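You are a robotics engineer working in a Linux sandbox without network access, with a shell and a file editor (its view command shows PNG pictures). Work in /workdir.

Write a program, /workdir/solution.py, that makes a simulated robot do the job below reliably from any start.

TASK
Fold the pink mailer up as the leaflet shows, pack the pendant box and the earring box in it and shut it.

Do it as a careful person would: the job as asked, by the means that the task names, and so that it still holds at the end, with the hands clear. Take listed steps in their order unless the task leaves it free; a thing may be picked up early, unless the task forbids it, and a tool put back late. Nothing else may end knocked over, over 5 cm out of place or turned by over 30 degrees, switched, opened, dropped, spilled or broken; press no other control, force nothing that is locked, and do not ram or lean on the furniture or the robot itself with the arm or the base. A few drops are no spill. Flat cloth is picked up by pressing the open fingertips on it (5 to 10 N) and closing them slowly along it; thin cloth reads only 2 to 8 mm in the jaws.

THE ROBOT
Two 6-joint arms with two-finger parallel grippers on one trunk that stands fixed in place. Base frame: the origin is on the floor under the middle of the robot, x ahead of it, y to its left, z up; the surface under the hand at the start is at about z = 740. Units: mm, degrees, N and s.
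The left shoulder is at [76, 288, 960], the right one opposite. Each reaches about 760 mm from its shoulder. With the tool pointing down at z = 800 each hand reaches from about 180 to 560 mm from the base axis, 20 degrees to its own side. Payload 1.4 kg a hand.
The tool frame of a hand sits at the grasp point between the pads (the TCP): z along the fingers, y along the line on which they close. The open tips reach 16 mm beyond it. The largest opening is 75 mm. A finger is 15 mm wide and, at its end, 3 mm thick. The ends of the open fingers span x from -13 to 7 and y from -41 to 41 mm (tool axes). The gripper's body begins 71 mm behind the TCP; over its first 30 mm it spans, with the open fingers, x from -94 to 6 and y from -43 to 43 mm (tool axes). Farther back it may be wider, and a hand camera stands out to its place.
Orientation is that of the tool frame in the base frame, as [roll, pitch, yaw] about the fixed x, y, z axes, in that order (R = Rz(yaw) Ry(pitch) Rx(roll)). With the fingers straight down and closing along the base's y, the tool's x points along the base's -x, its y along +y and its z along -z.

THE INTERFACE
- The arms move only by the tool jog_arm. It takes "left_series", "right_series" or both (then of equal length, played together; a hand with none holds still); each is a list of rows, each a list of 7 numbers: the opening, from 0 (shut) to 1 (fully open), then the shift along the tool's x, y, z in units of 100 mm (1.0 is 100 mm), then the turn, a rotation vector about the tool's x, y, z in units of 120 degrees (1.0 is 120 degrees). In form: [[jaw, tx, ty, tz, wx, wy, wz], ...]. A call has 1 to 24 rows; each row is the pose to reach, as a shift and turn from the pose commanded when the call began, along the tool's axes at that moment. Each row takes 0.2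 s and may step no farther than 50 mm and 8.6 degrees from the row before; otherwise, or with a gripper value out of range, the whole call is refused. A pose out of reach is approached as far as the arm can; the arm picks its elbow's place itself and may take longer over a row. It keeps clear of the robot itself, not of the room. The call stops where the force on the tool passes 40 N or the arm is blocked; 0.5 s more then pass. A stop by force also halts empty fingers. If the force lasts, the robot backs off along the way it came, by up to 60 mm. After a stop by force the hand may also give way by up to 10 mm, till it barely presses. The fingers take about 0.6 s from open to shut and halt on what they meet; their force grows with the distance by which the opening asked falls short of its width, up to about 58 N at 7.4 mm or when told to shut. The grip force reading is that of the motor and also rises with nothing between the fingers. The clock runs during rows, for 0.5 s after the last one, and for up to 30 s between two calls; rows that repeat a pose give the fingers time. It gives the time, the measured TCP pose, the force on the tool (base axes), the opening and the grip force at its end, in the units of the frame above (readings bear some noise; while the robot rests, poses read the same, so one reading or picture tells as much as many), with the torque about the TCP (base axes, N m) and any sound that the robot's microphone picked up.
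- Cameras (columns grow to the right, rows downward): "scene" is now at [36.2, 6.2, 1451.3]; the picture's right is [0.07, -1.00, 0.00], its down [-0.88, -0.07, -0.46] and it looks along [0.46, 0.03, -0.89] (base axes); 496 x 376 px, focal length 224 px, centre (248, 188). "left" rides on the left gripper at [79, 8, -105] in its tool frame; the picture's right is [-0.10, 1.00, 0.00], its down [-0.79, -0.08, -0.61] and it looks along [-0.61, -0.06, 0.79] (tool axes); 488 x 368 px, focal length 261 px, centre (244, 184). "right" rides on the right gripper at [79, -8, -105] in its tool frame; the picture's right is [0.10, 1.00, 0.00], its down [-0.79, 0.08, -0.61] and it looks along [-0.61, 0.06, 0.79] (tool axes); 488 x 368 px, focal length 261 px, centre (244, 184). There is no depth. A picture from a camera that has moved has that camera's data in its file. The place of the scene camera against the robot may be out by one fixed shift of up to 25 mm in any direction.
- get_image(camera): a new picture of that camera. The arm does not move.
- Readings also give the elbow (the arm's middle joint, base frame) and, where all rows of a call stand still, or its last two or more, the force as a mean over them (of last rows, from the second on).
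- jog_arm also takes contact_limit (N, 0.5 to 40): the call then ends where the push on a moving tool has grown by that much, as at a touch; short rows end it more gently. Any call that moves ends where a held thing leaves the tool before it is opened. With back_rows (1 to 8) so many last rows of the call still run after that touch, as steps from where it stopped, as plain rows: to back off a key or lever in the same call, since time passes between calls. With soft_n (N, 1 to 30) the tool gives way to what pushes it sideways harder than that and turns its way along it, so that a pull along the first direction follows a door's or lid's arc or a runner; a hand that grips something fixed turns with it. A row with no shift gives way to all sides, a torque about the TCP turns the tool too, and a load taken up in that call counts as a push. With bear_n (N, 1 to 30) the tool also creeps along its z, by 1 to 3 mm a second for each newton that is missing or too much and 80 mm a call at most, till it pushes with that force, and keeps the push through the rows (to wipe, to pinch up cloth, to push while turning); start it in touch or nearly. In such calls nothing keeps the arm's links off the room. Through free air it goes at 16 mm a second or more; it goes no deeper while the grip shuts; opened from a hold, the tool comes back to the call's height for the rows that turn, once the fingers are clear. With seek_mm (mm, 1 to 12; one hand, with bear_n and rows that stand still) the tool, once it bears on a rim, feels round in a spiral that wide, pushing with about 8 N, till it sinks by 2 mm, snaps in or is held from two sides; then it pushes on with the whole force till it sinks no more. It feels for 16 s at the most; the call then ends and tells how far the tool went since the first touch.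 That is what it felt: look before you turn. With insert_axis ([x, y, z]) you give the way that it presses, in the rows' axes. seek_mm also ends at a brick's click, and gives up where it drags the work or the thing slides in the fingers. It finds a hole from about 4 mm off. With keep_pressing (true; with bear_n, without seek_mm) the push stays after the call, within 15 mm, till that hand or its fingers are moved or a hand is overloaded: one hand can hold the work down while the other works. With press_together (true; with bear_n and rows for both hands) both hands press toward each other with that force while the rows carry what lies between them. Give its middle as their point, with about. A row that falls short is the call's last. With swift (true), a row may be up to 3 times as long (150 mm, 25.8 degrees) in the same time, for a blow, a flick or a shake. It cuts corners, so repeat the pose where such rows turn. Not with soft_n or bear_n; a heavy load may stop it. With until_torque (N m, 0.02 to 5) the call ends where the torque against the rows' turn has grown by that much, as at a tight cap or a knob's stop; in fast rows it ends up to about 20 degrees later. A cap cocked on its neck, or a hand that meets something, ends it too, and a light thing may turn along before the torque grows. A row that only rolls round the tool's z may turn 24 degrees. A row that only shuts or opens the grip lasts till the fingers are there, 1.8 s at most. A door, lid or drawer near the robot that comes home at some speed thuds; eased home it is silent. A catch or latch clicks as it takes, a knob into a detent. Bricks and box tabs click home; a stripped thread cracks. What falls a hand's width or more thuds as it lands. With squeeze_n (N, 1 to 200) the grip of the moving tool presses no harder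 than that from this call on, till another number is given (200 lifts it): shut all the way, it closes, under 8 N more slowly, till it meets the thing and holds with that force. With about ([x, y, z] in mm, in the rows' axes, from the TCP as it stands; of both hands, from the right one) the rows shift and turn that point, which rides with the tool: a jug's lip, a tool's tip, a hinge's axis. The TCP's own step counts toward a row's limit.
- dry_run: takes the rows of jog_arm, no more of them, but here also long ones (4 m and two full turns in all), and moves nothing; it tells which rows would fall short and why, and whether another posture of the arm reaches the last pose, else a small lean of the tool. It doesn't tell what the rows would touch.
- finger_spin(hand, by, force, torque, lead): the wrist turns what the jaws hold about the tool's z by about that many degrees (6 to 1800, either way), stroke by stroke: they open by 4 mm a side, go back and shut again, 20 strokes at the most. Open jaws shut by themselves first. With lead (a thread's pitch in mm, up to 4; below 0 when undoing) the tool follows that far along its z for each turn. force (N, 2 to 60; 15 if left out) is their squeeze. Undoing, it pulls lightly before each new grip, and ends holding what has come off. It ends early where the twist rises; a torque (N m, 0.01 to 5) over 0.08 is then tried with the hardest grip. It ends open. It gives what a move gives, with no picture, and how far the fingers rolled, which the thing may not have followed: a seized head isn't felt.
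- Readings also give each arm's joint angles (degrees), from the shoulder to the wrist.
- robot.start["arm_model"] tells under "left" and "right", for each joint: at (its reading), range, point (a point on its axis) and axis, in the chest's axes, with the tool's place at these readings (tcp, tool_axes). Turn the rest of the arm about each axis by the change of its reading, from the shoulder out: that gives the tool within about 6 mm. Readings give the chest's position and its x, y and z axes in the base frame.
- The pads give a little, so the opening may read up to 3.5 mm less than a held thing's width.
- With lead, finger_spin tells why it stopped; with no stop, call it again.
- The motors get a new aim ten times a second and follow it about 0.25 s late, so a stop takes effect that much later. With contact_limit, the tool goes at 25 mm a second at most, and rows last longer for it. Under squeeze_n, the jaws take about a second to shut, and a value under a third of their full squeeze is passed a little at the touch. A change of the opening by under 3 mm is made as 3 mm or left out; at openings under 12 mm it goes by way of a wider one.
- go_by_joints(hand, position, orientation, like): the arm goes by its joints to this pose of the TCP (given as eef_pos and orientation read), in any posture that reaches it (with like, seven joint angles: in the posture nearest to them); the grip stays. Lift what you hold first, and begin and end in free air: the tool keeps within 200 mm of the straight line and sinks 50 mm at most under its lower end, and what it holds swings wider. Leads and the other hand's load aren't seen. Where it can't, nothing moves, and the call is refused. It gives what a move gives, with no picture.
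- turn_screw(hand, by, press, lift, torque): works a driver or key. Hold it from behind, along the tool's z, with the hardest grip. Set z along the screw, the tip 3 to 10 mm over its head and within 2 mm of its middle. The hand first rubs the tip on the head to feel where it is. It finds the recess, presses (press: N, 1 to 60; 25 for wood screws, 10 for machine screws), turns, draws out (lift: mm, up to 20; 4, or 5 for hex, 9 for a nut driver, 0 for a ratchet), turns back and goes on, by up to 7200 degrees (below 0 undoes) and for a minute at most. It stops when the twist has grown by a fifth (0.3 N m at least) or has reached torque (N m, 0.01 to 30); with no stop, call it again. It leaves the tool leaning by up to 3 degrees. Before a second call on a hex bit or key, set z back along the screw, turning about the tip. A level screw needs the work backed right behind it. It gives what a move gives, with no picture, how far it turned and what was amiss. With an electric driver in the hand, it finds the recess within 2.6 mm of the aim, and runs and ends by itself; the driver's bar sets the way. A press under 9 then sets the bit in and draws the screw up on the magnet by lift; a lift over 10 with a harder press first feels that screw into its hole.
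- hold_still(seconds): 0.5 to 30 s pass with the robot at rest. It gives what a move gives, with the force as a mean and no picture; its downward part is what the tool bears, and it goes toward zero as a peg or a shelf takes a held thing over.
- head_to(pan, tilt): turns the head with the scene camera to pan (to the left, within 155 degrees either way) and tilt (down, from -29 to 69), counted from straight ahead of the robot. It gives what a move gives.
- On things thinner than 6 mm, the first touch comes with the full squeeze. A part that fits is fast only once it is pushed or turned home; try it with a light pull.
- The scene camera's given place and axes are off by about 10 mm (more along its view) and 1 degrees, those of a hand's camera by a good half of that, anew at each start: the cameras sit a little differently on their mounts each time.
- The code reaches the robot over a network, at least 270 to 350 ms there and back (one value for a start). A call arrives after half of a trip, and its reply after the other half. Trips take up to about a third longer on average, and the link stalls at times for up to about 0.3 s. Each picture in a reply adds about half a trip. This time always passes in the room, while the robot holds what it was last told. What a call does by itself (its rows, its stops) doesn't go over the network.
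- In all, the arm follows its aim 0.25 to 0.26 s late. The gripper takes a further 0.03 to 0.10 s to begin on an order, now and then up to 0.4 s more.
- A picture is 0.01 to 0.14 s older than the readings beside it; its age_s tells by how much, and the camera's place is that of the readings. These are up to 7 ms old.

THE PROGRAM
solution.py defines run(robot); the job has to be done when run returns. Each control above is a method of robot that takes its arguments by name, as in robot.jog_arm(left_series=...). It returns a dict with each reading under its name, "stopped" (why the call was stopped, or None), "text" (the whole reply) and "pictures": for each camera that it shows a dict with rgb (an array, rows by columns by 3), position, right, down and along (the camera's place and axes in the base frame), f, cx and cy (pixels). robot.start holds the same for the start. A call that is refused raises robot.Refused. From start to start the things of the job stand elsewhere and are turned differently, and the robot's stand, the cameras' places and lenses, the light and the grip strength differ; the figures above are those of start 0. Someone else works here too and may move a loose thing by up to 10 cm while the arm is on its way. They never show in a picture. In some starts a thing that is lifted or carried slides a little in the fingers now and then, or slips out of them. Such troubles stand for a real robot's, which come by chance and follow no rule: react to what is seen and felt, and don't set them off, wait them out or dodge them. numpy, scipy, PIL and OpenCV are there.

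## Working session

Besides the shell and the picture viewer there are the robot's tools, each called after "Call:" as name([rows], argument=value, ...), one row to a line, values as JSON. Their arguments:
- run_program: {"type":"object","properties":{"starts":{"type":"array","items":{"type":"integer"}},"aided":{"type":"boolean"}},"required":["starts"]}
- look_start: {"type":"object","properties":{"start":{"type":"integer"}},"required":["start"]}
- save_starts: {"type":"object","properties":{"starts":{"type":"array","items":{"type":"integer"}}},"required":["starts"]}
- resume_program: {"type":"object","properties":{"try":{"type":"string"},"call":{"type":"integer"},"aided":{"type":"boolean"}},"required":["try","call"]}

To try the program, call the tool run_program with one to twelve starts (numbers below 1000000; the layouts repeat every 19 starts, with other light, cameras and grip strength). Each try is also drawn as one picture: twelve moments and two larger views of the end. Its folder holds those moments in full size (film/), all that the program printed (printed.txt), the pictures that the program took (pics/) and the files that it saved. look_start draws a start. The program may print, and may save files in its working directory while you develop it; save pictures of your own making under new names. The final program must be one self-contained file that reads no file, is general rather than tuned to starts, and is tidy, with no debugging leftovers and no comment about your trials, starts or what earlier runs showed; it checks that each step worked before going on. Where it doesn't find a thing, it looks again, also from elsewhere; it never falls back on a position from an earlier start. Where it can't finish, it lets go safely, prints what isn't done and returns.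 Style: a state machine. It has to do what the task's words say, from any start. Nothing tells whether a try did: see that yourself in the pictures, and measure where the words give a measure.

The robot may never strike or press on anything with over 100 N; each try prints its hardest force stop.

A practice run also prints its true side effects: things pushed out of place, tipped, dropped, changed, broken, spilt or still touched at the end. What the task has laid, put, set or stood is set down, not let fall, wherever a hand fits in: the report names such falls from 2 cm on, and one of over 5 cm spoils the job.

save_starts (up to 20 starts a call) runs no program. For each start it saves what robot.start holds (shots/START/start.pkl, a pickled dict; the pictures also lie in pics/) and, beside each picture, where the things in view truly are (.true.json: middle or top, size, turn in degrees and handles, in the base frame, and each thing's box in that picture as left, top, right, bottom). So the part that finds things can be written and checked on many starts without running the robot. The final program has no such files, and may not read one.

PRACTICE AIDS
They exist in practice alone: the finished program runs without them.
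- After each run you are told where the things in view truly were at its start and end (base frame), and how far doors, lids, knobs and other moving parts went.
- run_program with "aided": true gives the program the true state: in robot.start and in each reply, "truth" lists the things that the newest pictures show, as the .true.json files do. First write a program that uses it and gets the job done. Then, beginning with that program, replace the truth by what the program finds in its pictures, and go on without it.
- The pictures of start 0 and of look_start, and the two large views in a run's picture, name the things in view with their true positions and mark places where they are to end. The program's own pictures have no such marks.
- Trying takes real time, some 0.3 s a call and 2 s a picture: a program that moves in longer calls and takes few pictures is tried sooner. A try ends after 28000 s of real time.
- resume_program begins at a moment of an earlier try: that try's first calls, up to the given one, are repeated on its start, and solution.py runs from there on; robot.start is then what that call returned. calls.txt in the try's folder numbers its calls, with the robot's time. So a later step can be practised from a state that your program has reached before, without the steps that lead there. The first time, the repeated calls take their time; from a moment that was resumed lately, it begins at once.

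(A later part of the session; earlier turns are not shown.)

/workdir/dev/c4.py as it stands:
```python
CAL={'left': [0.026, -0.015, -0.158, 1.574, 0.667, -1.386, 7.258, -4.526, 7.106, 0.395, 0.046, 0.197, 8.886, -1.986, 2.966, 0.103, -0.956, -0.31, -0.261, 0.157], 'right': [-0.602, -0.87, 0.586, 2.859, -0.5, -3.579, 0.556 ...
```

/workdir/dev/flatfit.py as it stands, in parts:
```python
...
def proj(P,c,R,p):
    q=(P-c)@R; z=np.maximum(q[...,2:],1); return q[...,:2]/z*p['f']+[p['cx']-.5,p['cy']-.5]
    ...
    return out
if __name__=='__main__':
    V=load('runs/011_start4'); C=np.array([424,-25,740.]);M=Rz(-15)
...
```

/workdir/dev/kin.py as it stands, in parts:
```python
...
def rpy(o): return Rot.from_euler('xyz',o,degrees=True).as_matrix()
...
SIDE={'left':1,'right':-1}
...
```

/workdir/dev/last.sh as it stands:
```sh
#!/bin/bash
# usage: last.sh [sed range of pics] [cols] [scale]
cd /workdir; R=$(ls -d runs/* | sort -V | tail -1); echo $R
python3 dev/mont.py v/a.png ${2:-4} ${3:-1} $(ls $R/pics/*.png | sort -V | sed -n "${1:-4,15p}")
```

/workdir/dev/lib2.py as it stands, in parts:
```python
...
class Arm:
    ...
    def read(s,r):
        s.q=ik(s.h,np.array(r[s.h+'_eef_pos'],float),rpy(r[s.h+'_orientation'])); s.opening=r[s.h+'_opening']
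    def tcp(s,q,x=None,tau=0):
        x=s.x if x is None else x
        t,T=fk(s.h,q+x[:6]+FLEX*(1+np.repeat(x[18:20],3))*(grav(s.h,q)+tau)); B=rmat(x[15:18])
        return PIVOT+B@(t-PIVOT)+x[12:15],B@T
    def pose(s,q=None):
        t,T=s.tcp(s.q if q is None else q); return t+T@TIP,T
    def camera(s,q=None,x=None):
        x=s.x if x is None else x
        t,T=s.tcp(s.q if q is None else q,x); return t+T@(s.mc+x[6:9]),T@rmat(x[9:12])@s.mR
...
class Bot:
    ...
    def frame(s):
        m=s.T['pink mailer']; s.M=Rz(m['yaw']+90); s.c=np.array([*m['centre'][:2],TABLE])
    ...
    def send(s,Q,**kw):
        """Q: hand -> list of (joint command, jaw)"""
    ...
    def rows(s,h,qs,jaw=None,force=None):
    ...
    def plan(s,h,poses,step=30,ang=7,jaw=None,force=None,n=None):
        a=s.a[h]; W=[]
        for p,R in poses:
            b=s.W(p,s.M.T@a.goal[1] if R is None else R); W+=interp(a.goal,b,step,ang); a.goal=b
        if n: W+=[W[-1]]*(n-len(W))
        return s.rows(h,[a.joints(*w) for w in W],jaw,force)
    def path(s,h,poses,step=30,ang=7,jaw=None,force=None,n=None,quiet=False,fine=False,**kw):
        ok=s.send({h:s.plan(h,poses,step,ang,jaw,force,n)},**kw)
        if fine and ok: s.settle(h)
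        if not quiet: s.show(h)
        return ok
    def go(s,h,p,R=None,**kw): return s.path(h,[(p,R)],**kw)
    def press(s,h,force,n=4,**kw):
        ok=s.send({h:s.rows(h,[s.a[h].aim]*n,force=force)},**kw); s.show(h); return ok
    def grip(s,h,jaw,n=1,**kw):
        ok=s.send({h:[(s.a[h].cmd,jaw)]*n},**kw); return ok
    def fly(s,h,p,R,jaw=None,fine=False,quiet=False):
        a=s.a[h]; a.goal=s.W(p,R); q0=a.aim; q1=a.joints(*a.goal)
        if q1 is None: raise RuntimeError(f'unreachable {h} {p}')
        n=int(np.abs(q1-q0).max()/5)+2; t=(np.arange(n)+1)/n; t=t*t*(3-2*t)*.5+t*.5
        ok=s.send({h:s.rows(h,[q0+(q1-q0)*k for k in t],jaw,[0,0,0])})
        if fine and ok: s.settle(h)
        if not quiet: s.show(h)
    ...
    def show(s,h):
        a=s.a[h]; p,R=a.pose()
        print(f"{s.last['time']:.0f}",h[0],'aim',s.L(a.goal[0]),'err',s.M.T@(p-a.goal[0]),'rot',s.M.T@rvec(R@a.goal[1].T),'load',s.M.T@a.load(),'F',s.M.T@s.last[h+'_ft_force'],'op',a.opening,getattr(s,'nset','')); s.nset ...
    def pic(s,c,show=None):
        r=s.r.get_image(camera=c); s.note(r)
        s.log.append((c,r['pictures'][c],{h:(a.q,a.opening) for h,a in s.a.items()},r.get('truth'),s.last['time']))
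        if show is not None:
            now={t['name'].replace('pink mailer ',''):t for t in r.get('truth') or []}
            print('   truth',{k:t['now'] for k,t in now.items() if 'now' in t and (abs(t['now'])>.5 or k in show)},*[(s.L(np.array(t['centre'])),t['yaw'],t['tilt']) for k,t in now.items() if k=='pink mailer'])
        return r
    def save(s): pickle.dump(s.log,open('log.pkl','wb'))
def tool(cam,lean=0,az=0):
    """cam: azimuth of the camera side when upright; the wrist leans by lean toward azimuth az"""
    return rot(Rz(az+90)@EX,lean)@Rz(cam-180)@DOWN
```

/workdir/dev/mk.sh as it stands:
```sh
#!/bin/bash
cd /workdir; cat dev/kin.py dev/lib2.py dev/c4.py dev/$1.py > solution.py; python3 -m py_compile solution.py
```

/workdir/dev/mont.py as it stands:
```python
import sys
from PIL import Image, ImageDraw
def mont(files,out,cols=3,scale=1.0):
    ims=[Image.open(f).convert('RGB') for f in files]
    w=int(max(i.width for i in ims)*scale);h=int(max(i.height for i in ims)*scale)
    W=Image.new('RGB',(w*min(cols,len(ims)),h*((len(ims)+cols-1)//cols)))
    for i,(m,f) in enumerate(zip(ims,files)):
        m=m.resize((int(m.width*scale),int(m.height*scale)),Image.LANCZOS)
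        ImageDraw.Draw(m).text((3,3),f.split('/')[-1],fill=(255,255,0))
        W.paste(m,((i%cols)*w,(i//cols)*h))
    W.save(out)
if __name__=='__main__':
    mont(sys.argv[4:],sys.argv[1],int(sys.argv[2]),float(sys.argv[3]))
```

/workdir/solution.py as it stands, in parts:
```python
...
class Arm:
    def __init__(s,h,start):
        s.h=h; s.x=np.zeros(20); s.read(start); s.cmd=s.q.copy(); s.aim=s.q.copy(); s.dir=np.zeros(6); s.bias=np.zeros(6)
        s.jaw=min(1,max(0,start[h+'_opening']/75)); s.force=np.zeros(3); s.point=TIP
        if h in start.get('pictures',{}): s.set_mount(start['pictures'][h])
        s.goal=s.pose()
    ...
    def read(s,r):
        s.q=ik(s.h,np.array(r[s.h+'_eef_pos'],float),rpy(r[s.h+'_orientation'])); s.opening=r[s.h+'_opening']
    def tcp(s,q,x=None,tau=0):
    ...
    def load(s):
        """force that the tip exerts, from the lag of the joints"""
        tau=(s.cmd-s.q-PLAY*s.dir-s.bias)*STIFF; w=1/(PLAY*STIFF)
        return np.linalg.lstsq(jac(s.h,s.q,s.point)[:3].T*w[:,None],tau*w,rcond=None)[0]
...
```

```bash
cd /workdir && cat $(ls -d runs/* | sort -V | tail -1)/printed.txt | sed 's/  */ /g' | cut -c1-170
```

```text
5 r aim [ 0. 0. 30.] err [-0.8 -0.2 1.2] rot [ 0.2 0. -0.1] load [-0. -0.1 -0.2] F [-3.9 -3. 1.2] op 0.0 
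11 r aim [0. 0. 3.] err [-1. -0.4 0.5] rot [ 0.1 0.3 -0.1] load [ 0.1 0.1 -0.6] F [-1. -1.8 2.4] op 0.0 4
13 r aim [0. 0. 3.] err [-4.1 -5.1 -7.1] rot [-0.9 0.3 -0.1] load [ -0.2 -1.4 -24.4] F [ 1.4 2.2 26.8] op 0.0 
18 l aim [ 0. 235. 30.] err [-0.3 0.2 -0.4] rot [-0. 0.3 -0. ] load [ 0.3 -0. -0.4] F [-4.5 0.6 0.8] op 0.0 2
24 l aim [ -0. 228. 3.] err [-1.9 -1.3 -0.6] rot [ 0. 0.2 -0. ] load [0. 0.1 0.6] F [-5.5 0.4 -0.5] op 0.0 4
26 l aim [ -0. 225. 0.] err [ 0.1 1.2 -0.6] rot [ 0. -0.2 0.2] load [-0.2 -0.1 -1.2] F [-2.8 0.7 2.7] op 0.0 
 truth {} (array([0., 0., 1.]), -105.0, 0)
28 l aim [ -0. 222. 0.] err [ 1.1 -2.3 -0.1] rot [-0.9 -0.1 0.5] load [-0.1 -2.8 -2. ] F [5.7 4.4 2.7] op 0.0 
 truth {} (array([0., 0., 1.]), -105.0, 0)
30 l aim [ -0. 222. 0.] err [ 0.3 -4.8 -0.3] rot [-1.1 -0. 0.3] load [-0.1 -7. -1.1] F [-2. 7.8 2.9] op 0.0 
 truth {} (array([0., 0., 1.]), -105.0, 0)
31 l aim [ 0. 222. 2.3] err [ 0. -4.8 -1.2] rot [-1. 0.2 0.1] load [ 0.1 -7. -0.1] F [-3.3 8.1 -0.3] op 0.0 
 truth {} (array([0., 0., 1.]), -105.0, 0)
33 l aim [ 0. 221.9 4.6] err [ 0.4 -4.5 -1.9] rot [-1. -0. 0.2] load [-0.1 -7. 0.3] F [0.9 6.6 0. ] op 0.0 
 truth {'left inner wall': 0.9, 'left wall top': 0.8} (array([0., 0., 1.]), -105.0, 0)
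35 l aim [ -0. 221.7 9.1] err [ 0.6 -4.7 -1.7] rot [-1.1 -0. 0.1] load [-0.1 -6.9 -0.1] F [-0.1 6.3 0.1] op 0.0 
 truth {'left inner wall': 3.0, 'left wall top': 2.9} (array([0., 0., 1.]), -105.0, 0)
37 l aim [ 0. 221.3 13.7] err [ 0.6 -4.9 -1.7] rot [-1.2 -0. 0.1] load [-0.1 -6.9 -0.4] F [ 2.5 7.1 -1.1] op 0.0 
 truth {'left inner wall': 4.3, 'left wall top': 4.4, 'left outer wall': 0.8} (array([0., 0., 1.]), -105.0, 0)
39 l aim [ -0. 220.4 20.5] err [ 0.3 -5.5 -2.2] rot [-1.1 0.1 0.1] load [-0.1 -6.8 -0.6] F [-0.4 7.9 0.2] op 0.0 
 truth {'left inner wall': 6.3, 'left wall top': 6.4, 'left outer wall': 1.6} (array([0., 0., 1.]), -105.0, 0)
41 l aim [ -0. 219.1 27.2] err [ 0.4 -5.9 -2.3] rot [-1.2 0.1 0.1] load [-0.1 -6.6 -1. ] F [2. 7.2 0.2] op 0.0 
 truth {'left inner wall': 8.9, 'left wall top': 9.2, 'left outer wall': 2.0} (array([0., 0., 1.]), -105.0, 0)
44 l aim [ 0. 216.9 36.1] err [ 0.3 -5.8 -4. ] rot [-1.4 -0. 0.1] load [-0.3 -6.4 -0.7] F [-0.5 6.3 0.2] op 0.0 
 truth {'left inner wall': 11.2, 'left wall top': 11.4, 'left outer wall': 3.1} (array([0., 0., 1.]), -105.0, 0)
46 l aim [ -0. 214.1 44.8] err [ 0.3 -6.9 -5. ] rot [-1.5 0.2 0.1] load [-0.1 -6.1 -1.1] F [ 1.4 5.6 -0.5] op 0.0 
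 truth {'left inner wall': 14.4, 'left wall top': 14.8, 'left outer wall': 3.7} (array([0., 0., 1.]), -105.0, 0)
48 l aim [ 0. 209.7 55.4] err [ -2.2 -38.9 -7.5] rot [-6.9 0.6 -0.6] load [-0.1 -0.3 0.2] F [-0.9 0.8 -1. ] op 0.0 
 truth {'left inner wall': -1.4, 'left wall top': 2.2} (array([0., 0., 1.]), -105.0, 0)
52 l aim [ 0. 240. 90.] err [0.8 0.5 0.5] rot [-0.2 0.2 -0.1] load [ 0.2 0.1 -0.9] F [-7.9 -1. -1.5] op 0.0 
 truth {'left inner wall': -1.4, 'left wall top': 2.2} (array([0., 0., 1.]), -105.0, 0)
59 l aim [ 0. 235. 30.] err [-2.2 -0.6 -2.3] rot [ 0. 0.1 -0. ] load [-0.3 0.3 1.6] F [ 5.2 -0.3 -1.3] op 0.0 4
66 l aim [ -0. 228. 3.] err [2.5 1.5 3. ] rot [ 0.1 -0.3 0.2] load [ 0. -0.4 -1.6] F [-7.4 -0.9 0.4] op 0.0 4
67 l aim [ -0. 225. 0.] err [ 1.5 1.8 -0.3] rot [ 0.1 -0.3 0.2] load [-0.2 -0.2 -2. ] F [-7.7 0. 2.4] op 0.0 
 truth {'left inner wall': -1.4, 'left wall top': 2.3} (array([0., 0., 1.]), -105.0, 0)
69 l aim [ -0. 222. 0.] err [ 2.6 -2.9 0.6] rot [-0.8 -0.6 0.1] load [-0.5 -2.8 -1.8] F [7.7 4. 0.8] op 0.0 
 truth {'left inner wall': -1.5, 'left wall top': 2.1} (array([0., 0., 1.]), -105.0, 0)
71 l aim [ -0. 222. 0.] err [ 2.1 -5.2 0.8] rot [-1.1 -0.6 0.1] load [-0.5 -6.9 -0.8] F [3.7 8. 1.9] op 0.0 
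 truth {'left inner wall': -1.5, 'left wall top': 2.1} (array([0., 0., 1.]), -105.0, 0)
73 l aim [ 0. 222. 2.3] err [ 1.2 -5.2 0.8] rot [-1.1 -0.2 0.1] load [-0.2 -6.9 -0.3] F [-0.2 6.8 -1.7] op 0.0 
 truth {'left inner wall': -0.9, 'left wall top': 3.1} (array([0., 0., 1.]), -105.0, 0)
75 l aim [ 0. 221.9 4.6] err [ 1.3 -5.5 1.3] rot [-1.1 -0.1 0.1] load [-0.1 -7. -0.6] F [-5.6 6.2 -0.4] op 0.0 
 truth {'left inner wall': 0.6, 'left wall top': 4.5} (array([0., 0., 1.]), -105.0, 0)
77 l aim [ -0. 221.7 9.1] err [ 1.4 -5.3 0.5] rot [-1.2 -0.1 0.1] load [-0.1 -6.9 -0.9] F [-0. 6.7 -1.1] op 0.0 
 truth {'left inner wall': 2.1, 'left wall top': 6.1} (array([0., 0., 1.]), -105.0, 0)
78 l aim [ 0. 221.3 13.7] err [ 1.2 -5.6 0.2] rot [-1.2 -0.1 -0. ] load [-0.1 -6.8 -0.9] F [ 0. 6.1 -0.4] op 0.0 
 truth {'left inner wall': 3.8, 'left wall top': 7.9} (array([0., 0., 1.]), -105.0, 0)
81 l aim [ -0. 220.4 20.5] err [ 1.4 -6. -1.3] rot [-1.4 -0.1 -0. ] load [-0.2 -6.6 -1.1] F [-0.1 5.8 -1. ] op 0.0 
 truth {'left inner wall': 6.4, 'left wall top': 10.5} (array([0., 0., 1.]), -105.0, 0)
83 l aim [ -0. 219.1 27.2] err [ 1.3 -8.1 0.4] rot [-1.5 -0.1 -0. ] load [-0.1 -6.3 -1.4] F [-4.1 7. -0.8] op 0.0 
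 truth {'left inner wall': 10.5, 'left wall top': 14.6} (array([0., 0., 1.]), -105.0, 0)
85 l aim [ 0. 216.9 36.1] err [ 1.5 -8.5 -0.7] rot [-1.8 -0.1 -0. ] load [-0.2 -6. -1.9] F [-0. 5.5 -0.4] op 0.0 
 truth {'left inner wall': 13.0, 'left wall top': 17.4, 'left outer wall': 1.2} (array([0., 0., 1.]), -105.0, 0)
88 l aim [ -0. 214.1 44.8] err [ 1.4 -13.1 -0.3] rot [-1.9 0.1 -0.2] load [-0. -5.1 -1.4] F [-2.2 5.5 2. ] op 0.0 
 truth {'left inner wall': 16.4, 'left wall top': 27.0} (array([0., 0., 1.]), -105.0, 0)
90 l aim [ 0. 209.7 55.4] err [ -0.3 -16.9 -1.8] rot [-3.2 0.2 -0.3] load [-0.4 -4. -2. ] F [2.3 3.6 0.3] op 0.0 
 truth {'left inner wall': 17.1, 'left wall top': 35.4, 'left outer wall': 1.7} (array([0., 0., 1.]), -105.0, 0)
93 l aim [ -0. 204.4 65.5] err [ -0.1 -21.8 -3.7] rot [-3.6 0.3 -0.6] load [-0.3 -2.7 -0.9] F [2.5 2.5 1. ] op 0.0 
 truth {'left inner wall': 17.2, 'left wall top': 44.4, 'left outer wall': 3.2} (array([0., 0., 1.]), -105.0, 0)
96 l aim [ 0. 240. 90.] err [ 0.4 0.5 -0.6] rot [-0.1 -0.3 -0. ] load [-0.3 0. 0.2] F [-7.6 -0.6 -1.1] op 0.0 
 truth {'left inner wall': 4.6, 'left wall top': 18.7} (array([0., 0., 1.]), -105.0, 0)
```

```bash
cd /workdir && cat >> dev/lib2.py <<'E'
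_out=None
def print(*a):
    global _out
    _out=_out or open('out.txt','w')
    _out.write(' '.join(' '.join(str(x) for x in a).replace('[ ','[').split())+'\n'); _out.flush()
def at(p,R,x=0,y=0): return np.array(p,float)-R@[x,y,0],R
def run(robot):
    b=Bot(robot)
    if 'pink mailer' in b.T: b.frame()
    for h in SIDE: b.a[h].x=np.array(CAL[h])
    b.a['left'].x[14]-=1.2; b.a['right'].x[14]+=1.2
    for h in SIDE: b.a[h].goal=b.a[h].pose()
    try: exp(b)
    finally: b.save()
L,Rr='left','right'
E
cat > dev/o.sh <<'E'
#!/bin/bash
cd /workdir; R=$(ls -d runs/* | sort -V | tail -1); cat $R/out.txt | grep -E "${1:-.}" | cut -c1-${2:-170}
E
chmod +x dev/o.sh
cat > dev/e3.py <<'E'
def exp(b):
    # finger shape
    b.fly(Rr,[0,-190,160],tool(180,0,0),quiet=True)
    b.fly(L,[20,0,90],tool(180,0,0),jaw=.5,fine=True,quiet=True)
    b.fly(Rr,[0,-110,90],tool(270,40,-90),jaw=1,fine=True,quiet=True); b.pic(Rr)
    b.fly(L,[20,0,90],tool(90,0,0),jaw=.5,fine=True,quiet=True); b.pic(Rr)
    b.grip(L,0); b.pic(Rr)
    b.fly(Rr,[0,-120,140],tool(180,15,-90),jaw=0,quiet=True)
    b.fly(L,[-135,50,100],tool(90,12,180),jaw=0,quiet=True)
    b.fly(Rr,[20,-50,30],tool(180,20,-90),jaw=0,quiet=True)
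    b.go(Rr,[20,-50,3],fine=True); b.press(Rr,[0,0,-24])
    R=tool(90,14,180); Y=30
    b.fly(L,[-135,Y,30],R,jaw=0)
    b.go(L,[-126,Y,3],fine=True)
    b.go(L,[-123,Y,0],step=2,force=[0,0,-1.5])
    b.go(L,[-120,Y,0],step=2,force=[3,0,-1.5])
    b.send({L:b.rows(L,[b.a[L].aim]*4,force=[7,0,-1]),Rr:b.rows(Rr,[b.a[Rr].aim]*4,force=[-3,0,-24])}); b.show(L); b.pic(L,[])
    for th in (3,7,12,18,25,32,40):
        t=math.radians(th); N=7*min(1,(45-th)/20); T=2*min(1,th/10)
        b.go(L,[-54-66*math.cos(t),Y,66*math.sin(t)],step=2,force=[N*math.cos(t)+T*math.sin(t),0,T*math.cos(t)-N*math.sin(t)]); b.pic(L,[])
    b.send({L:b.rows(L,[b.a[L].aim]*4,force=[0,0,0]),Rr:b.rows(Rr,[b.a[Rr].aim]*4,force=[0,0,-24])})
    b.go(L,[-135,Y,30]); b.pic(L,[])
    for th,wait in ((45,0),(45,0),(45,10),(60,0),(75,0),(90,0),(90,10),(105,0),(120,0),(135,0)):
        t0=math.radians(b.T['front wall']['now']); R=tool(90,25,180)
        pt=lambda t,r,d:[-54-r*math.cos(t)-d*math.sin(t),Y,max(1.5,1.5+r*math.sin(t)-d*math.cos(t))]
        b.go(L,pt(t0,68,12),R,quiet=True)
        b.path(L,[(pt(t,max(45,min(60,60-(t-t0)*60)),5),R) for t in np.linspace(t0,math.radians(th),8)],force=[0,0,0]); b.pic(L,[])
        if wait: b.r.hold_still(seconds=wait); b.pic(L,[])
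        b.path(L,[(pt(t,50,8),R) for t in np.linspace(math.radians(th),max(.3,math.radians(th-70)),6)],quiet=True); b.pic(L,[])
        if wait: b.r.hold_still(seconds=wait); b.pic(L,[])
E
dev/mk.sh e3
```

```text
(no output)
```

Call:
run_program(starts=[4], aided=true)

```text
start 4: the program crashed; ended at 4 s after 1 calls; force stops 0; side effects: none; picture: runs/014_start4/film.png
truly, at the start (base frame, mm): pink mailer middle [424.0, -25.0, 741.0], turned -105.0 degrees; pendant box middle [517.0, -282.0, 757.0], turned -56.0 degrees; pink mailer inside top [428.0, -26.0, 743.0], turned -105.0 degrees; earring box middle [430.0, -341.0, 757.0], turned -56.0 degrees; pink mailer left inner wall middle [472.0, 158.0, 741.0], turned to 0.0 degrees (shut 90.0, open 0.0); pink mailer left front ear middle [370.0, 101.0, 741.0], turned to -0.0 degrees (shut 90.0, open 0.0); pink mailer left wall top middle [463.0, 125.0, 741.0], turned to 0.0 degrees (shut 90.0, open 0.0); pink mailer left outer wall middle [454.0, 91.0, 741.0], turned to -0.0 degrees (shut 90.0, open 0.0); order board middle [476.0, -310.0, 744.0], turned -56.0 degrees; pink mailer right inner wall middle [376.0, -208.0, 741.0], turned to 0.0 degrees (shut 90.0, open 0.0); pink mailer right wall top middle [384.0, -175.0, 741.0], turned to 0.0 degrees (shut 90.0, open 0.0); pink mailer front wall middle [341.0, -3.0, 741.0], turned to 0.0 degrees (shut 90.0, open 0.0)
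truly, at the end (base frame, mm): pink mailer middle [424.0, -25.0, 741.0], turned -105.0 degrees; pendant box middle [517.0, -282.0, 757.0], turned -56.0 degrees; pink mailer inside top [428.0, -26.0, 743.0], turned -105.0 degrees; earring box middle [430.0, -341.0, 757.0], turned -56.0 degrees; pink mailer right inner wall middle [376.0, -208.0, 741.0], turned to 0.0 degrees (shut 90.0, open 0.0); pink mailer right wall top middle [384.0, -175.0, 741.0], turned to 0.0 degrees (shut 90.0, open 0.0); pink mailer right outer wall middle [393.0, -141.0, 741.0], turned to -0.0 degrees (shut 90.0, open 0.0); pink mailer right front ear middle [315.0, -109.0, 741.0], turned to -0.0 degrees (shut 90.0, open 0.0); pink mailer right back ear middle [477.0, -152.0, 741.0], turned to 0.0 degrees (shut 90.0, open 0.0); order board middle [476.0, -310.0, 744.0], turned -56.0 degrees; pink mailer right lid wing middle [562.0, -165.0, 741.0], turned to 0.0 degrees (shut 90.0, open 0.0); pink mailer front wall middle [341.0, -3.0, 741.0], turned to 0.0 degrees (shut 90.0, open 0.0); pink mailer back wall middle [507.0, -47.0, 741.0], turned to -0.0 degrees (shut 90.0, open 0.0); pink mailer lid middle [588.0, -68.0, 741.0], turned to -0.0 degrees (shut 90.0, open 0.0); pink mailer left outer wall middle [454.0, 91.0, 741.0], turned to -0.0 degrees (shut 90.0, open 0.0); pink mailer left front ear middle [370.0, 101.0, 741.0], turned to -0.0 degrees (shut 90.0, open 0.0)
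truly, parts that move: pink mailer left inner wall turns from 90 (shut) to 0 (open) degrees: 0 at the start, 0 to 0 on the way, 0 at the end; pink mailer left front ear turns from 90 (shut) to 0 (open) degrees: -0 at the start, -0 to -0 on the way, -0 at the end; pink mailer left wall top turns from 90 (shut) to 0 (open) degrees: 0 at the start, 0 to 0 on the way, 0 at the end; pink mailer left outer wall turns from 90 (shut) to 0 (open) degrees: -0 at the start, -0 to -0 on the way, -0 at the end; pink mailer right inner wall turns from 90 (shut) to 0 (open) degrees: 0 at the start, 0 to 0 on the way, 0 at the end; pink mailer right wall top turns from 90 (shut) to 0 (open) degrees: 0 at the start, 0 to 0 on the way, 0 at the end; pink mailer front wall turns from 90 (shut) to 0 (open) degrees: 0 at the start, 0 to 0 on the way, 0 at the end; pink mailer right outer wall turns from 90 (shut) to 0 (open) degrees: -0 at the start, -0 to -0 on the way, -0 at the end
Traceback (most recent call last):
  File "solution.py", line 206, in run
    try: exp(b)
         ~~~^^^
  File "solution.py", line 213, in exp
    b.fly(L,[20,0,90],tool(180,0,0),jaw=.5,fine=True,quiet=True)
    ~~~~~^^^^^^^^^^^^^^^^^^^^^^^^^^^^^^^^^^^^^^^^^^^^^^^^^^^^^^^
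  File "solution.py", line 167, in fly
    if q1 is None: raise RuntimeError(f'unreachable {h} {p}')
                   ^^^^^^^^^^^^^^^^^^^^^^^^^^^^^^^^^^^^^^^^^^
RuntimeError: unreachable left [20, 0, 90]
```

```bash
cd /workdir && dev/o.sh | sed 's/ rot \[[^]]*\]//; s/ F \[.*//; s/(array.*//'; dev/last.sh '4,6p;14,16p;28p;38p' 4 1
```

```text
runs/014_start4cat: runs/014_start4/out.txt: No such file or directory
Traceback (most recent call last):
  File "/workdir/dev/mont.py", line 13, in <module>
    mont(sys.argv[4:],sys.argv[1],int(sys.argv[2]),float(sys.argv[3]))
    ~~~~^^^^^^^^^^^^^^^^^^^^^^^^^^^^^^^^^^^^^^^^^^^^^^^^^^^^^^^^^^^^^^
  File "/workdir/dev/mont.py", line 5, in mont
    w=int(max(i.width for i in ims)*scale);h=int(max(i.height for i in ims)*scale)
          ~~~^^^^^^^^^^^^^^^^^^^^^^
ValueError: max() iterable argument is empty
```

View /workdir/v/a.png

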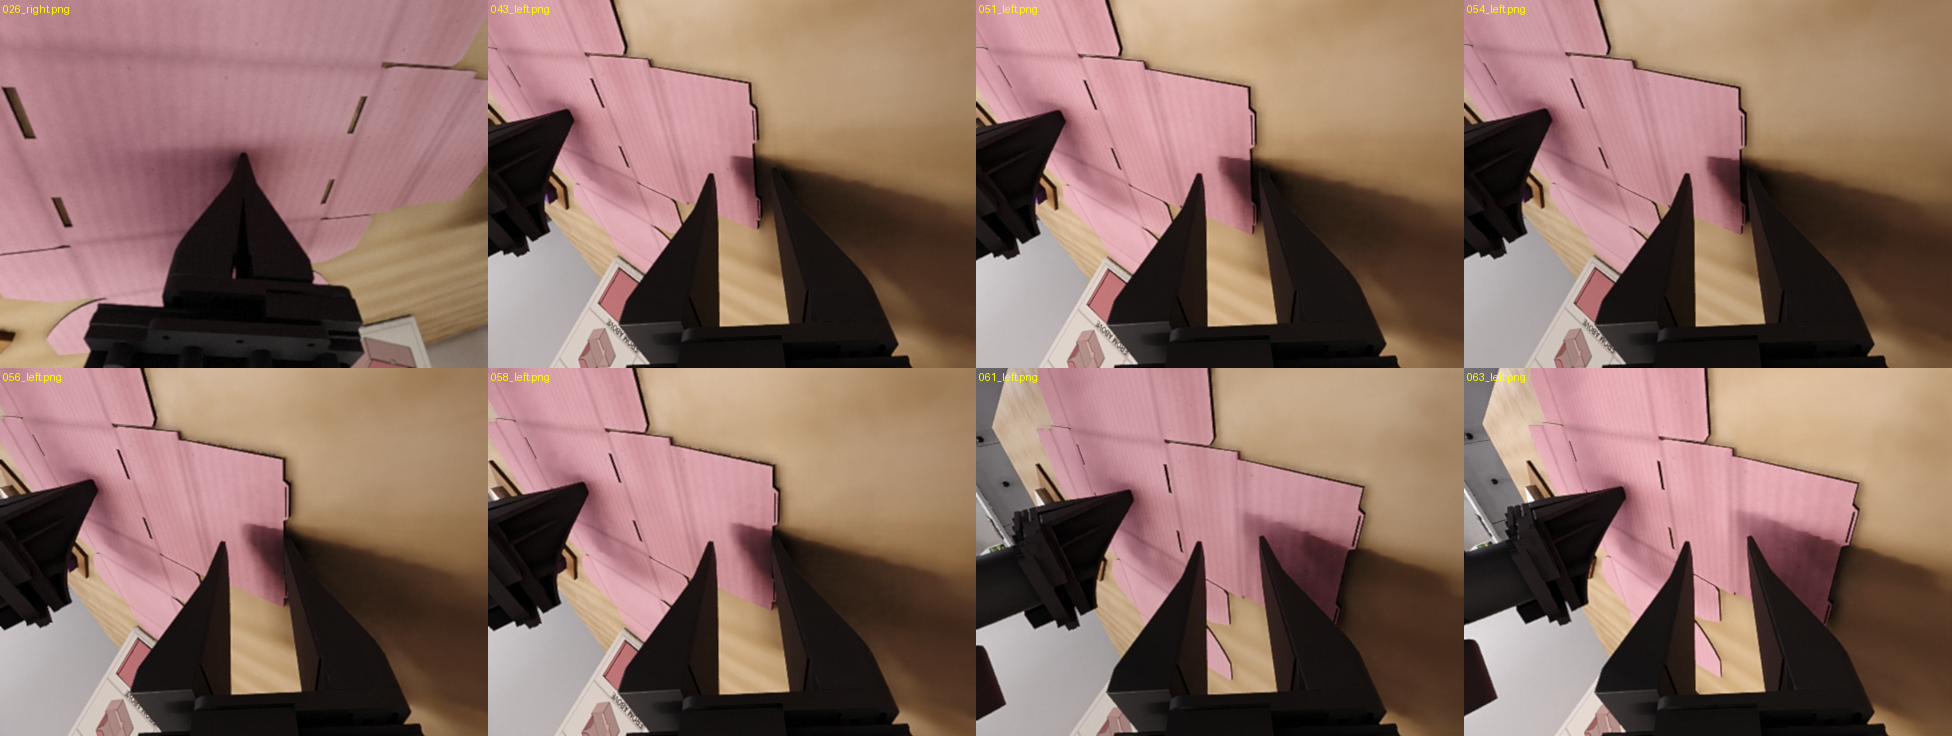

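```bash
cd /workdir && cat > dev/fake.py <<'E'
import sys,pickle,json,os,runpy,numpy as np
sys.path.insert(0,'/workdir/dev')
from kin import *
class Fake:
    class Refused(Exception): pass
    def __init__(s,n):
        s.start=pickle.load(open(f'/workdir/shots/{n}/start.pkl','rb')); s.truth=[]
        for c in ('scene','left','right'): s.truth+=json.load(open(f'/workdir/shots/{n}/pics/000_{c}.true.json'))['things']
        s.start['truth']=s.truth; s.P={h:(np.array(s.start[h+'_eef_pos']),rpy(s.start[h+'_orientation'])) for h in SIDE}; s.t=0; s.n=0; s.op={h:75 for h in SIDE}; s.trace=[]
    def reply(s):
        r=dict(s.start,time=s.t,stopped=None,text='')
        for h,(p,R) in s.P.items(): r[h+'_eef_pos']=list(p); r[h+'_orientation']=list(Rot.from_matrix(R).as_euler('xyz',degrees=True)); r[h+'_opening']=s.op[h]
        return r
    def jog_arm(s,**k):
        s.n+=1
        for h in SIDE:
            if h+'_series' in k:
                r=np.array(k[h+'_series'][-1]); p,R=s.P[h]; s.P[h]=(p+R@r[1:4]*100,R@Rot.from_rotvec(np.radians(r[4:]*120)).as_matrix()); n=len(k[h+'_series']); s.op[h]=r[0]*75
        s.t+=n*.2+.8; s.trace.append((dict(s.P),dict(s.op))); return s.reply()
    def hold_still(s,seconds): s.t+=seconds; return s.reply()
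    def get_image(s,camera): return dict(pictures=s.start['pictures'],truth=s.truth)
if __name__=='__main__':
    os.chdir('/tmp'); f=Fake(int(sys.argv[1]) if len(sys.argv)>1 else 4); runpy.run_path('/workdir/solution.py')['run'](f); print('fake ok',f.n,'calls',round(f.t),'s')
E
sed -i 's/\[20,0,90\]/[-20,30,70]/; s/\[0,-110,90\]/[-30,-80,70]/' dev/e3.py; dev/mk.sh e3; python3 dev/fake.py 2>&1 | tail -8
```

```text
fake ok 79 calls 169 s
```

Call:
run_program(starts=[4], aided=true)

```text
start 4: the program crashed; ended at 38 s after 24 calls; force stops 0; side effects: none; picture: runs/015_start4/film.png
truly, at the start (base frame, mm): pink mailer middle [424.0, -25.0, 741.0], turned -105.0 degrees; pendant box middle [517.0, -282.0, 757.0], turned -56.0 degrees; pink mailer inside top [428.0, -26.0, 743.0], turned -105.0 degrees; earring box middle [430.0, -341.0, 757.0], turned -56.0 degrees; pink mailer left inner wall middle [472.0, 158.0, 741.0], turned to 0.0 degrees (shut 90.0, open 0.0); pink mailer left front ear middle [370.0, 101.0, 741.0], turned to -0.0 degrees (shut 90.0, open 0.0); pink mailer left wall top middle [463.0, 125.0, 741.0], turned to 0.0 degrees (shut 90.0, open 0.0); pink mailer left outer wall middle [454.0, 91.0, 741.0], turned to -0.0 degrees (shut 90.0, open 0.0); order board middle [476.0, -310.0, 744.0], turned -56.0 degrees; pink mailer right inner wall middle [376.0, -208.0, 741.0], turned to 0.0 degrees (shut 90.0, open 0.0); pink mailer right wall top middle [384.0, -175.0, 741.0], turned to 0.0 degrees (shut 90.0, open 0.0); pink mailer front wall middle [341.0, -3.0, 741.0], turned to 0.0 degrees (shut 90.0, open 0.0)
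truly, at the end (base frame, mm): pink mailer middle [424.0, -25.0, 741.0], turned -105.0 degrees; pendant box middle [517.0, -282.0, 757.0], turned -56.0 degrees; pink mailer inside top [428.0, -26.0, 743.0], turned -105.0 degrees; earring box middle [430.0, -341.0, 757.0], turned -56.0 degrees; pink mailer front wall middle [341.0, -3.0, 741.0], turned to 0.0 degrees (shut 90.0, open 0.0); pink mailer left outer wall middle [454.0, 91.0, 741.0], turned to -0.0 degrees (shut 90.0, open 0.0); pink mailer right outer wall middle [393.0, -141.0, 741.0], turned to -0.0 degrees (shut 90.0, open 0.0); pink mailer right wall top middle [384.0, -175.0, 741.0], turned to 0.0 degrees (shut 90.0, open 0.0); pink mailer left front ear middle [370.0, 101.0, 741.0], turned to -0.0 degrees (shut 90.0, open 0.0); pink mailer back wall middle [507.0, -47.0, 741.0], turned to -0.0 degrees (shut 90.0, open 0.0); pink mailer right front ear middle [315.0, -109.0, 741.0], turned to -0.0 degrees (shut 90.0, open 0.0); pink mailer right inner wall middle [376.0, -208.0, 741.0], turned to 0.0 degrees (shut 90.0, open 0.0); pink mailer left wall top middle [463.0, 125.0, 741.0], turned to 0.0 degrees (shut 90.0, open 0.0); pink mailer left back ear middle [533.0, 59.0, 741.0], turned to 0.0 degrees (shut 90.0, open 0.0); pink mailer right back ear middle [477.0, -152.0, 741.0], turned to 0.0 degrees (shut 90.0, open 0.0); pink mailer left inner wall middle [472.0, 158.0, 741.0], turned to 0.0 degrees (shut 90.0, open 0.0)
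truly, parts that move: pink mailer left inner wall turns from 90 (shut) to 0 (open) degrees: 0 at the start, 0 to 0 on the way, 0 at the end; pink mailer left front ear turns from 90 (shut) to 0 (open) degrees: -0 at the start, -0 to -0 on the way, -0 at the end; pink mailer left wall top turns from 90 (shut) to 0 (open) degrees: 0 at the start, 0 to 0 on the way, 0 at the end; pink mailer left outer wall turns from 90 (shut) to 0 (open) degrees: -0 at the start, -0 to -0 on the way, -0 at the end; pink mailer right inner wall turns from 90 (shut) to 0 (open) degrees: 0 at the start, 0 to 0 on the way, 0 at the end; pink mailer right wall top turns from 90 (shut) to 0 (open) degrees: 0 at the start, 0 to 0 on the way, 0 at the end; pink mailer front wall turns from 90 (shut) to 0 (open) degrees: 0 at the start, 0 to 0 on the way, 0 at the end; pink mailer right outer wall turns from 90 (shut) to 0 (open) degrees: -0 at the start, -0 to -0 on the way, -0 at the end
Traceback (most recent call last):
  File "solution.py", line 206, in run
    try: exp(b)
         ~~~^^^
  File "solution.py", line 217, in exp
    b.fly(Rr,[0,-120,140],tool(180,15,-90),jaw=0,quiet=True)
    ~~~~~^^^^^^^^^^^^^^^^^^^^^^^^^^^^^^^^^^^^^^^^^^^^^^^^^^^
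  File "solution.py", line 169, in fly
    ok=s.send({h:s.rows(h,[q0+(q1-q0)*k for k in t],jaw,[0,0,0])})
  File "solution.py", line 138, in send
    if 'short' in s.last['text']: raise RuntimeError('short')
                                  ^^^^^^^^^^^^^^^^^^^^^^^^^^^
RuntimeError: short
```

```bash
cd /workdir && dev/o.sh | sed 's/ rot \[[^]]*\]//; s/ F \[.*//; s/(array.*//'; dev/last.sh '4,6p;14,16p;28p;38p' 4 1
```

```text
runs/015_start4cat: runs/015_start4/out.txt: No such file or directory
```

View /workdir/v/a.png

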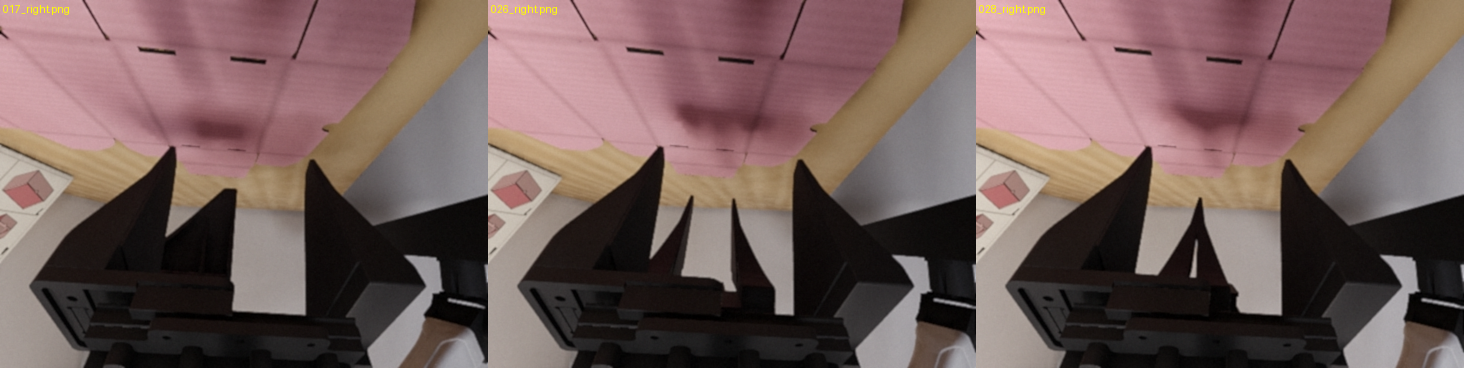

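```bash
cd /workdir && tail -4 runs/015_start4/calls.txt | cut -c1-600; ls runs/015_start4; cat > dev/fing.py <<'E'
from flatfit import *
exec(open('dev/lib2.py').read().split('_out=None')[0]); exec(open('dev/c4.py').read())
st=pickle.load(open('shots/4/start.pkl','rb')); A={h:Arm(h,st) for h in SIDE}
for h in A: A[h].x=np.array(CAL[h])
out=[]
for k,e in enumerate([e for e in pickle.load(open('runs/015_start4/log.pkl','rb')) if e[0]=='right']):
    c,R=A['right'].camera(e[2]['right'][0]); t,T=A['left'].tcp(e[2]['left'][0]); p=e[1]; op=e[2]['left'][1]
    U,Z=np.meshgrid(np.arange(-70,50,.25),np.arange(-70,30,.25))
    P=np.stack([U,0*U+op/2*np.sign((T.T@(c-t))[1]),Z],-1) if k==0 else np.stack([0*U+(7 if (T.T@(c-t))[0]>0 else -8),U,Z],-1)
    print(T.T@(c-t),op)
    u=proj(t+P@T.T,c,R,p).astype('f4'); im=cv2.remap(p['rgb'],u[...,0],u[...,1],cv2.INTER_CUBIC); im=(255*(im/255)**.5).astype('u1')
    for g in range(-70,50,10): cv2.line(im,((g+70)*4,0),((g+70)*4,400),(0,255,0) if g==0 else (0,120,255),1); cv2.line(im,(0,(g+70)*4),(480,(g+70)*4),(0,255,0) if g==0 else (0,120,255),1)
    out.append(im)
cv2.imwrite('v/a.png',np.hstack(out)[...,::-1])
E
python3 dev/fing.py
```

```text
21 32.8 s get_image
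22 34.4 s jog_arm
23 34.7 s get_image
24 38.1 s jog_arm
calls.txt
film
film.png
log.pkl
pics
printed.txt
solution.py
[   0.1 -256.   -30.1] 38.1
[-258.2   -4.1  -25.4] 38.1
[-257.7   -3.6  -24.3] 0.0
```

View /workdir/v/a.png

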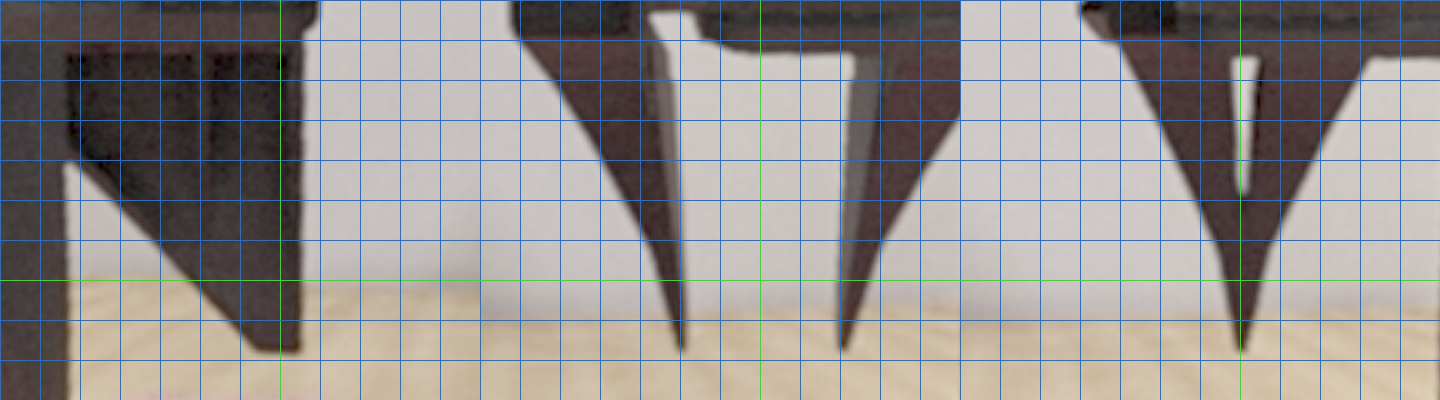

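```bash
cd /workdir && python3 - <<'E'
s=open('dev/lib2.py').read()
s=s.replace("raise RuntimeError('short')","raise RuntimeError([l for l in s.last['text'].split('\\n') if 'short' in l])")
open('dev/lib2.py','w').write(s)
s=open('dev/e3.py').read()
a=s.index('    # finger'); c=s.index("    b.fly(L,[-135,50,100]")
s=s[:a]+s[c:]
open('dev/e3.py','w').write(s)
E
dev/mk.sh e3; python3 dev/fake.py 2>&1 | tail -3
```

```text
fake ok 58 calls 137 s
```

Call:
run_program(starts=[4], aided=true)

```text
start 4: the program ran to its end; ended at 153 s after 89 calls; force stops 0; side effects: mailer is still touched; picture: runs/016_start4/film.png
truly, at the start (base frame, mm): pink mailer middle [424.0, -25.0, 741.0], turned -105.0 degrees; pendant box middle [517.0, -282.0, 757.0], turned -56.0 degrees; pink mailer inside top [428.0, -26.0, 743.0], turned -105.0 degrees; earring box middle [430.0, -341.0, 757.0], turned -56.0 degrees; pink mailer left inner wall middle [472.0, 158.0, 741.0], turned to 0.0 degrees (shut 90.0, open 0.0); pink mailer left front ear middle [370.0, 101.0, 741.0], turned to -0.0 degrees (shut 90.0, open 0.0); pink mailer left wall top middle [463.0, 125.0, 741.0], turned to 0.0 degrees (shut 90.0, open 0.0); pink mailer left outer wall middle [454.0, 91.0, 741.0], turned to -0.0 degrees (shut 90.0, open 0.0); order board middle [476.0, -310.0, 744.0], turned -56.0 degrees; pink mailer right inner wall middle [376.0, -208.0, 741.0], turned to 0.0 degrees (shut 90.0, open 0.0); pink mailer right wall top middle [384.0, -175.0, 741.0], turned to 0.0 degrees (shut 90.0, open 0.0); pink mailer front wall middle [341.0, -3.0, 741.0], turned to 0.0 degrees (shut 90.0, open 0.0)
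truly, at the end (base frame, mm): pink mailer middle [424.0, -25.0, 741.0], turned -105.0 degrees; pendant box middle [517.0, -282.0, 757.0], turned -56.0 degrees; pink mailer inside top [428.0, -26.0, 743.0], turned -105.0 degrees; earring box middle [430.0, -341.0, 757.0], turned -56.0 degrees; pink mailer front wall middle [342.0, -3.0, 742.0], turned to 0.0 degrees (shut 90.0, open 0.0); pink mailer right outer wall middle [393.0, -141.0, 742.0], turned to 0.1 degrees (shut 90.0, open 0.0); pink mailer right back ear middle [477.0, -152.0, 742.0], turned to 0.0 degrees (shut 90.0, open 0.0); pink mailer back wall middle [507.0, -47.0, 741.0], turned to 0.0 degrees (shut 90.0, open 0.0); pink mailer left front ear middle [371.0, 101.0, 742.0], turned to -0.0 degrees (shut 90.0, open 0.0); pink mailer right wall top middle [384.0, -175.0, 742.0], turned to -0.0 degrees (shut 90.0, open 0.0); pink mailer right front ear middle [315.0, -109.0, 742.0], turned to 0.0 degrees (shut 90.0, open 0.0); pink mailer right inner wall middle [375.0, -208.0, 742.0], turned to -0.0 degrees (shut 90.0, open 0.0); pink mailer left outer wall middle [455.0, 91.0, 742.0], turned to 0.0 degrees (shut 90.0, open 0.0); pink mailer right lid wing middle [562.0, -166.0, 742.0], turned to 0.0 degrees (shut 90.0, open 0.0); pink mailer left wall top middle [464.0, 124.0, 742.0], turned to -0.0 degrees (shut 90.0, open 0.0); pink mailer lid middle [588.0, -69.0, 742.0], turned to -0.0 degrees (shut 90.0, open 0.0)
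truly, parts that move: pink mailer left inner wall turns from 90 (shut) to 0 (open) degrees: 0 at the start, 0 to 0 on the way, 0 at the end; pink mailer left front ear turns from 90 (shut) to 0 (open) degrees: -0 at the start, -0 to -0 on the way, -0 at the end; pink mailer left wall top turns from 90 (shut) to 0 (open) degrees: 0 at the start, 0 to 0 on the way, -0 at the end; pink mailer left outer wall turns from 90 (shut) to 0 (open) degrees: -0 at the start, -0 to -0 on the way, 0 at the end; pink mailer right inner wall turns from 90 (shut) to 0 (open) degrees: 0 at the start, 0 to 0 on the way, -0 at the end; pink mailer right wall top turns from 90 (shut) to 0 (open) degrees: 0 at the start, 0 to 0 on the way, -0 at the end; pink mailer front wall turns from 90 (shut) to 0 (open) degrees: 0 at the start, 0 to 5.2 on the way, 0 at the end; pink mailer right front ear turns from 90 (shut) to 0 (open) degrees: -0 at the start, -0 to -0 on the way, 0 at the end
```

```bash
cd /workdir && dev/o.sh | sed 's/ rot \[[^]]*\]//; s/ F \[.*//; s/(array.*//'
```

```text
13 r aim [20. -50. 3.] err [0.1 0.4 0.3] load [-0. -0.1 0.1]
14 r aim [20. -50. 3.] err [-2.6 -5.8 -7.1] load [-0.4 -0.6 -25.6]
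16 l aim [-135. 30. 30.] err [-2. 0.8 -0.5] load [0.5 -0. -0.9]
18 l aim [-126. 30. 3.] err [0.3 -0.1 0.4] load [-0.1 0. 0. ]
20 l aim [-123. 30. 0.] err [-2.5 0.5 0.1] load [0.6 0. -2.3]
21 l aim [-120. 30. 0.] err [3.3 -0.7 1.1] load [2.8 -0.1 -0.9]
23 l aim [-120. 30. 0.] err [5.1 0.1 1.9] load [7.2 -0.4 0.2]
truth {} 
24 l aim [-119.9 30. 3.5] err [5.4 0.2 1. ] load [6.8 -0.3 2.3]
truth {'front wall': 2.2} 
26 l aim [-119.5 30. 8. ] err [5.5 0. 0.2] load [6.7 -0.3 2.7]
truth {'front wall': 5.2} 
28 l aim [-118.6 30. 13.7] err [55.1 -18.1 28.9] load [0.8 0.1 -0. ]
truth {} 
30 l aim [-116.8 30. 20.4] err [54.3 -16.5 24.1] load [-0.6 0.2 1.2]
truth {} 
33 l aim [-113.8 30. 27.9] err [52.5 -14.9 22.2] load [-0.7 0.1 0.3]
truth {} 
35 l aim [-110. 30. 35.] err [36.9 -10.3 14.7] load [-0.6 0. 0.8]
truth {} 
37 l aim [-104.6 30. 42.4] err [22.7 -5.8 10.5] load [-0.2 -0.1 0.5]
truth {} 
41 l aim [-135. 30. 30.] err [3.1 0.3 -0.2] load [-0.7 -0.3 1.1]
truth {} 
45 l aim [-89.4 30. 29.8] err [0.2 -2.4 -0.9] load [-0.5 0.3 2.4]
truth {} 
truth {} 
52 l aim [-89.4 30. 29.8] err [0.4 -0.7 -0.1] load [-0.4 0. 1.3]
truth {} 
truth {} 
58 l aim [-89.4 30. 29.8] err [1.4 0.1 0.6] load [-0.6 -0.2 1.6]
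truth {} 
truth {} 
truth {} 
truth {} 
87 l aim [-80.8 30. 38. ] err [2. 0.2 0.8] load [-0.5 -0.2 0.8]
truth {} 
truth {} 
94 l aim [-70.5 30. 43.7] err [1.3 -0.7 0.4] load [-0.2 -0. 0.4]
truth {} 
truth {} 
100 l aim [-59. 30. 46.5] err [1.5 1.4 0.2] load [-0.6 -0.4 1.5]
truth {} 
truth {} 
107 l aim [-59. 30. 46.5] err [1.1 0.3 2. ] load [-0.3 -0. 0.2]
truth {} 
truth {} 
truth {} 
truth {} 
136 l aim [-47.2 30. 46.3] err [0.8 -0.9 0.3] load [0.4 -0.1 -0.3]
truth {} 
truth {} 
143 l aim [-35.8 30. 43. ] err [0.6 -1.2 -0.2] load [0.2 0. 0.1]
truth {} 
truth {} 
150 l aim [-25.7 30. 36.9] err [1.8 -0.5 1. ] load [-0.3 -0. 0.7]
truth {} 
truth {} 
```

```bash
cd /workdir && python3 - <<'E'
s=open('dev/e3.py').read()
a=s.index("    b.go(L,[-126,Y,3]"); c=s.index("    for th,wait in")
s=s[:a]+'''    for N,lean in ((10,14),(12,10),(10,20)):
        R=tool(90,lean,180)
        b.go(L,[-124,Y,4],R,fine=True)
        b.go(L,[-121,Y,0],step=2,force=[0,0,-4])
        b.send({L:b.plan(L,[([-119,Y,0],R)],step=.3,force=[N,0,-4]),Rr:b.rows(Rr,[b.a[Rr].aim]*7,force=[-N/2,0,-26])}); b.show(L); b.pic(L,[])
        Q=[]
        for th in (2,5,9,13,18,23,28,34,40):
            t=math.radians(th); n=N*min(1,(42-th)/22); T=min(1,th/12)*3.3
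            Q+=b.plan(L,[([-54-65*math.cos(t),Y,65*math.sin(t)],R)],force=[n*math.cos(t)+T*math.sin(t),0,T*math.cos(t)-n*math.sin(t)])
        b.send({L:Q}); b.show(L); b.pic(L,[])
        b.send({L:b.rows(L,[b.a[L].aim]*4,force=[0,0,0]),Rr:b.rows(Rr,[b.a[Rr].aim]*4,force=[0,0,-24])})
        b.go(L,[-135,Y,30]); b.pic(L,[])
        if b.T['front wall']['now']>8: break
    else: return
'''+s[c:]
open('dev/e3.py','w').write(s)
E
dev/mk.sh e3; python3 dev/fake.py 2>&1 | tail -3
```

```text
fake ok 43 calls 63 s
```

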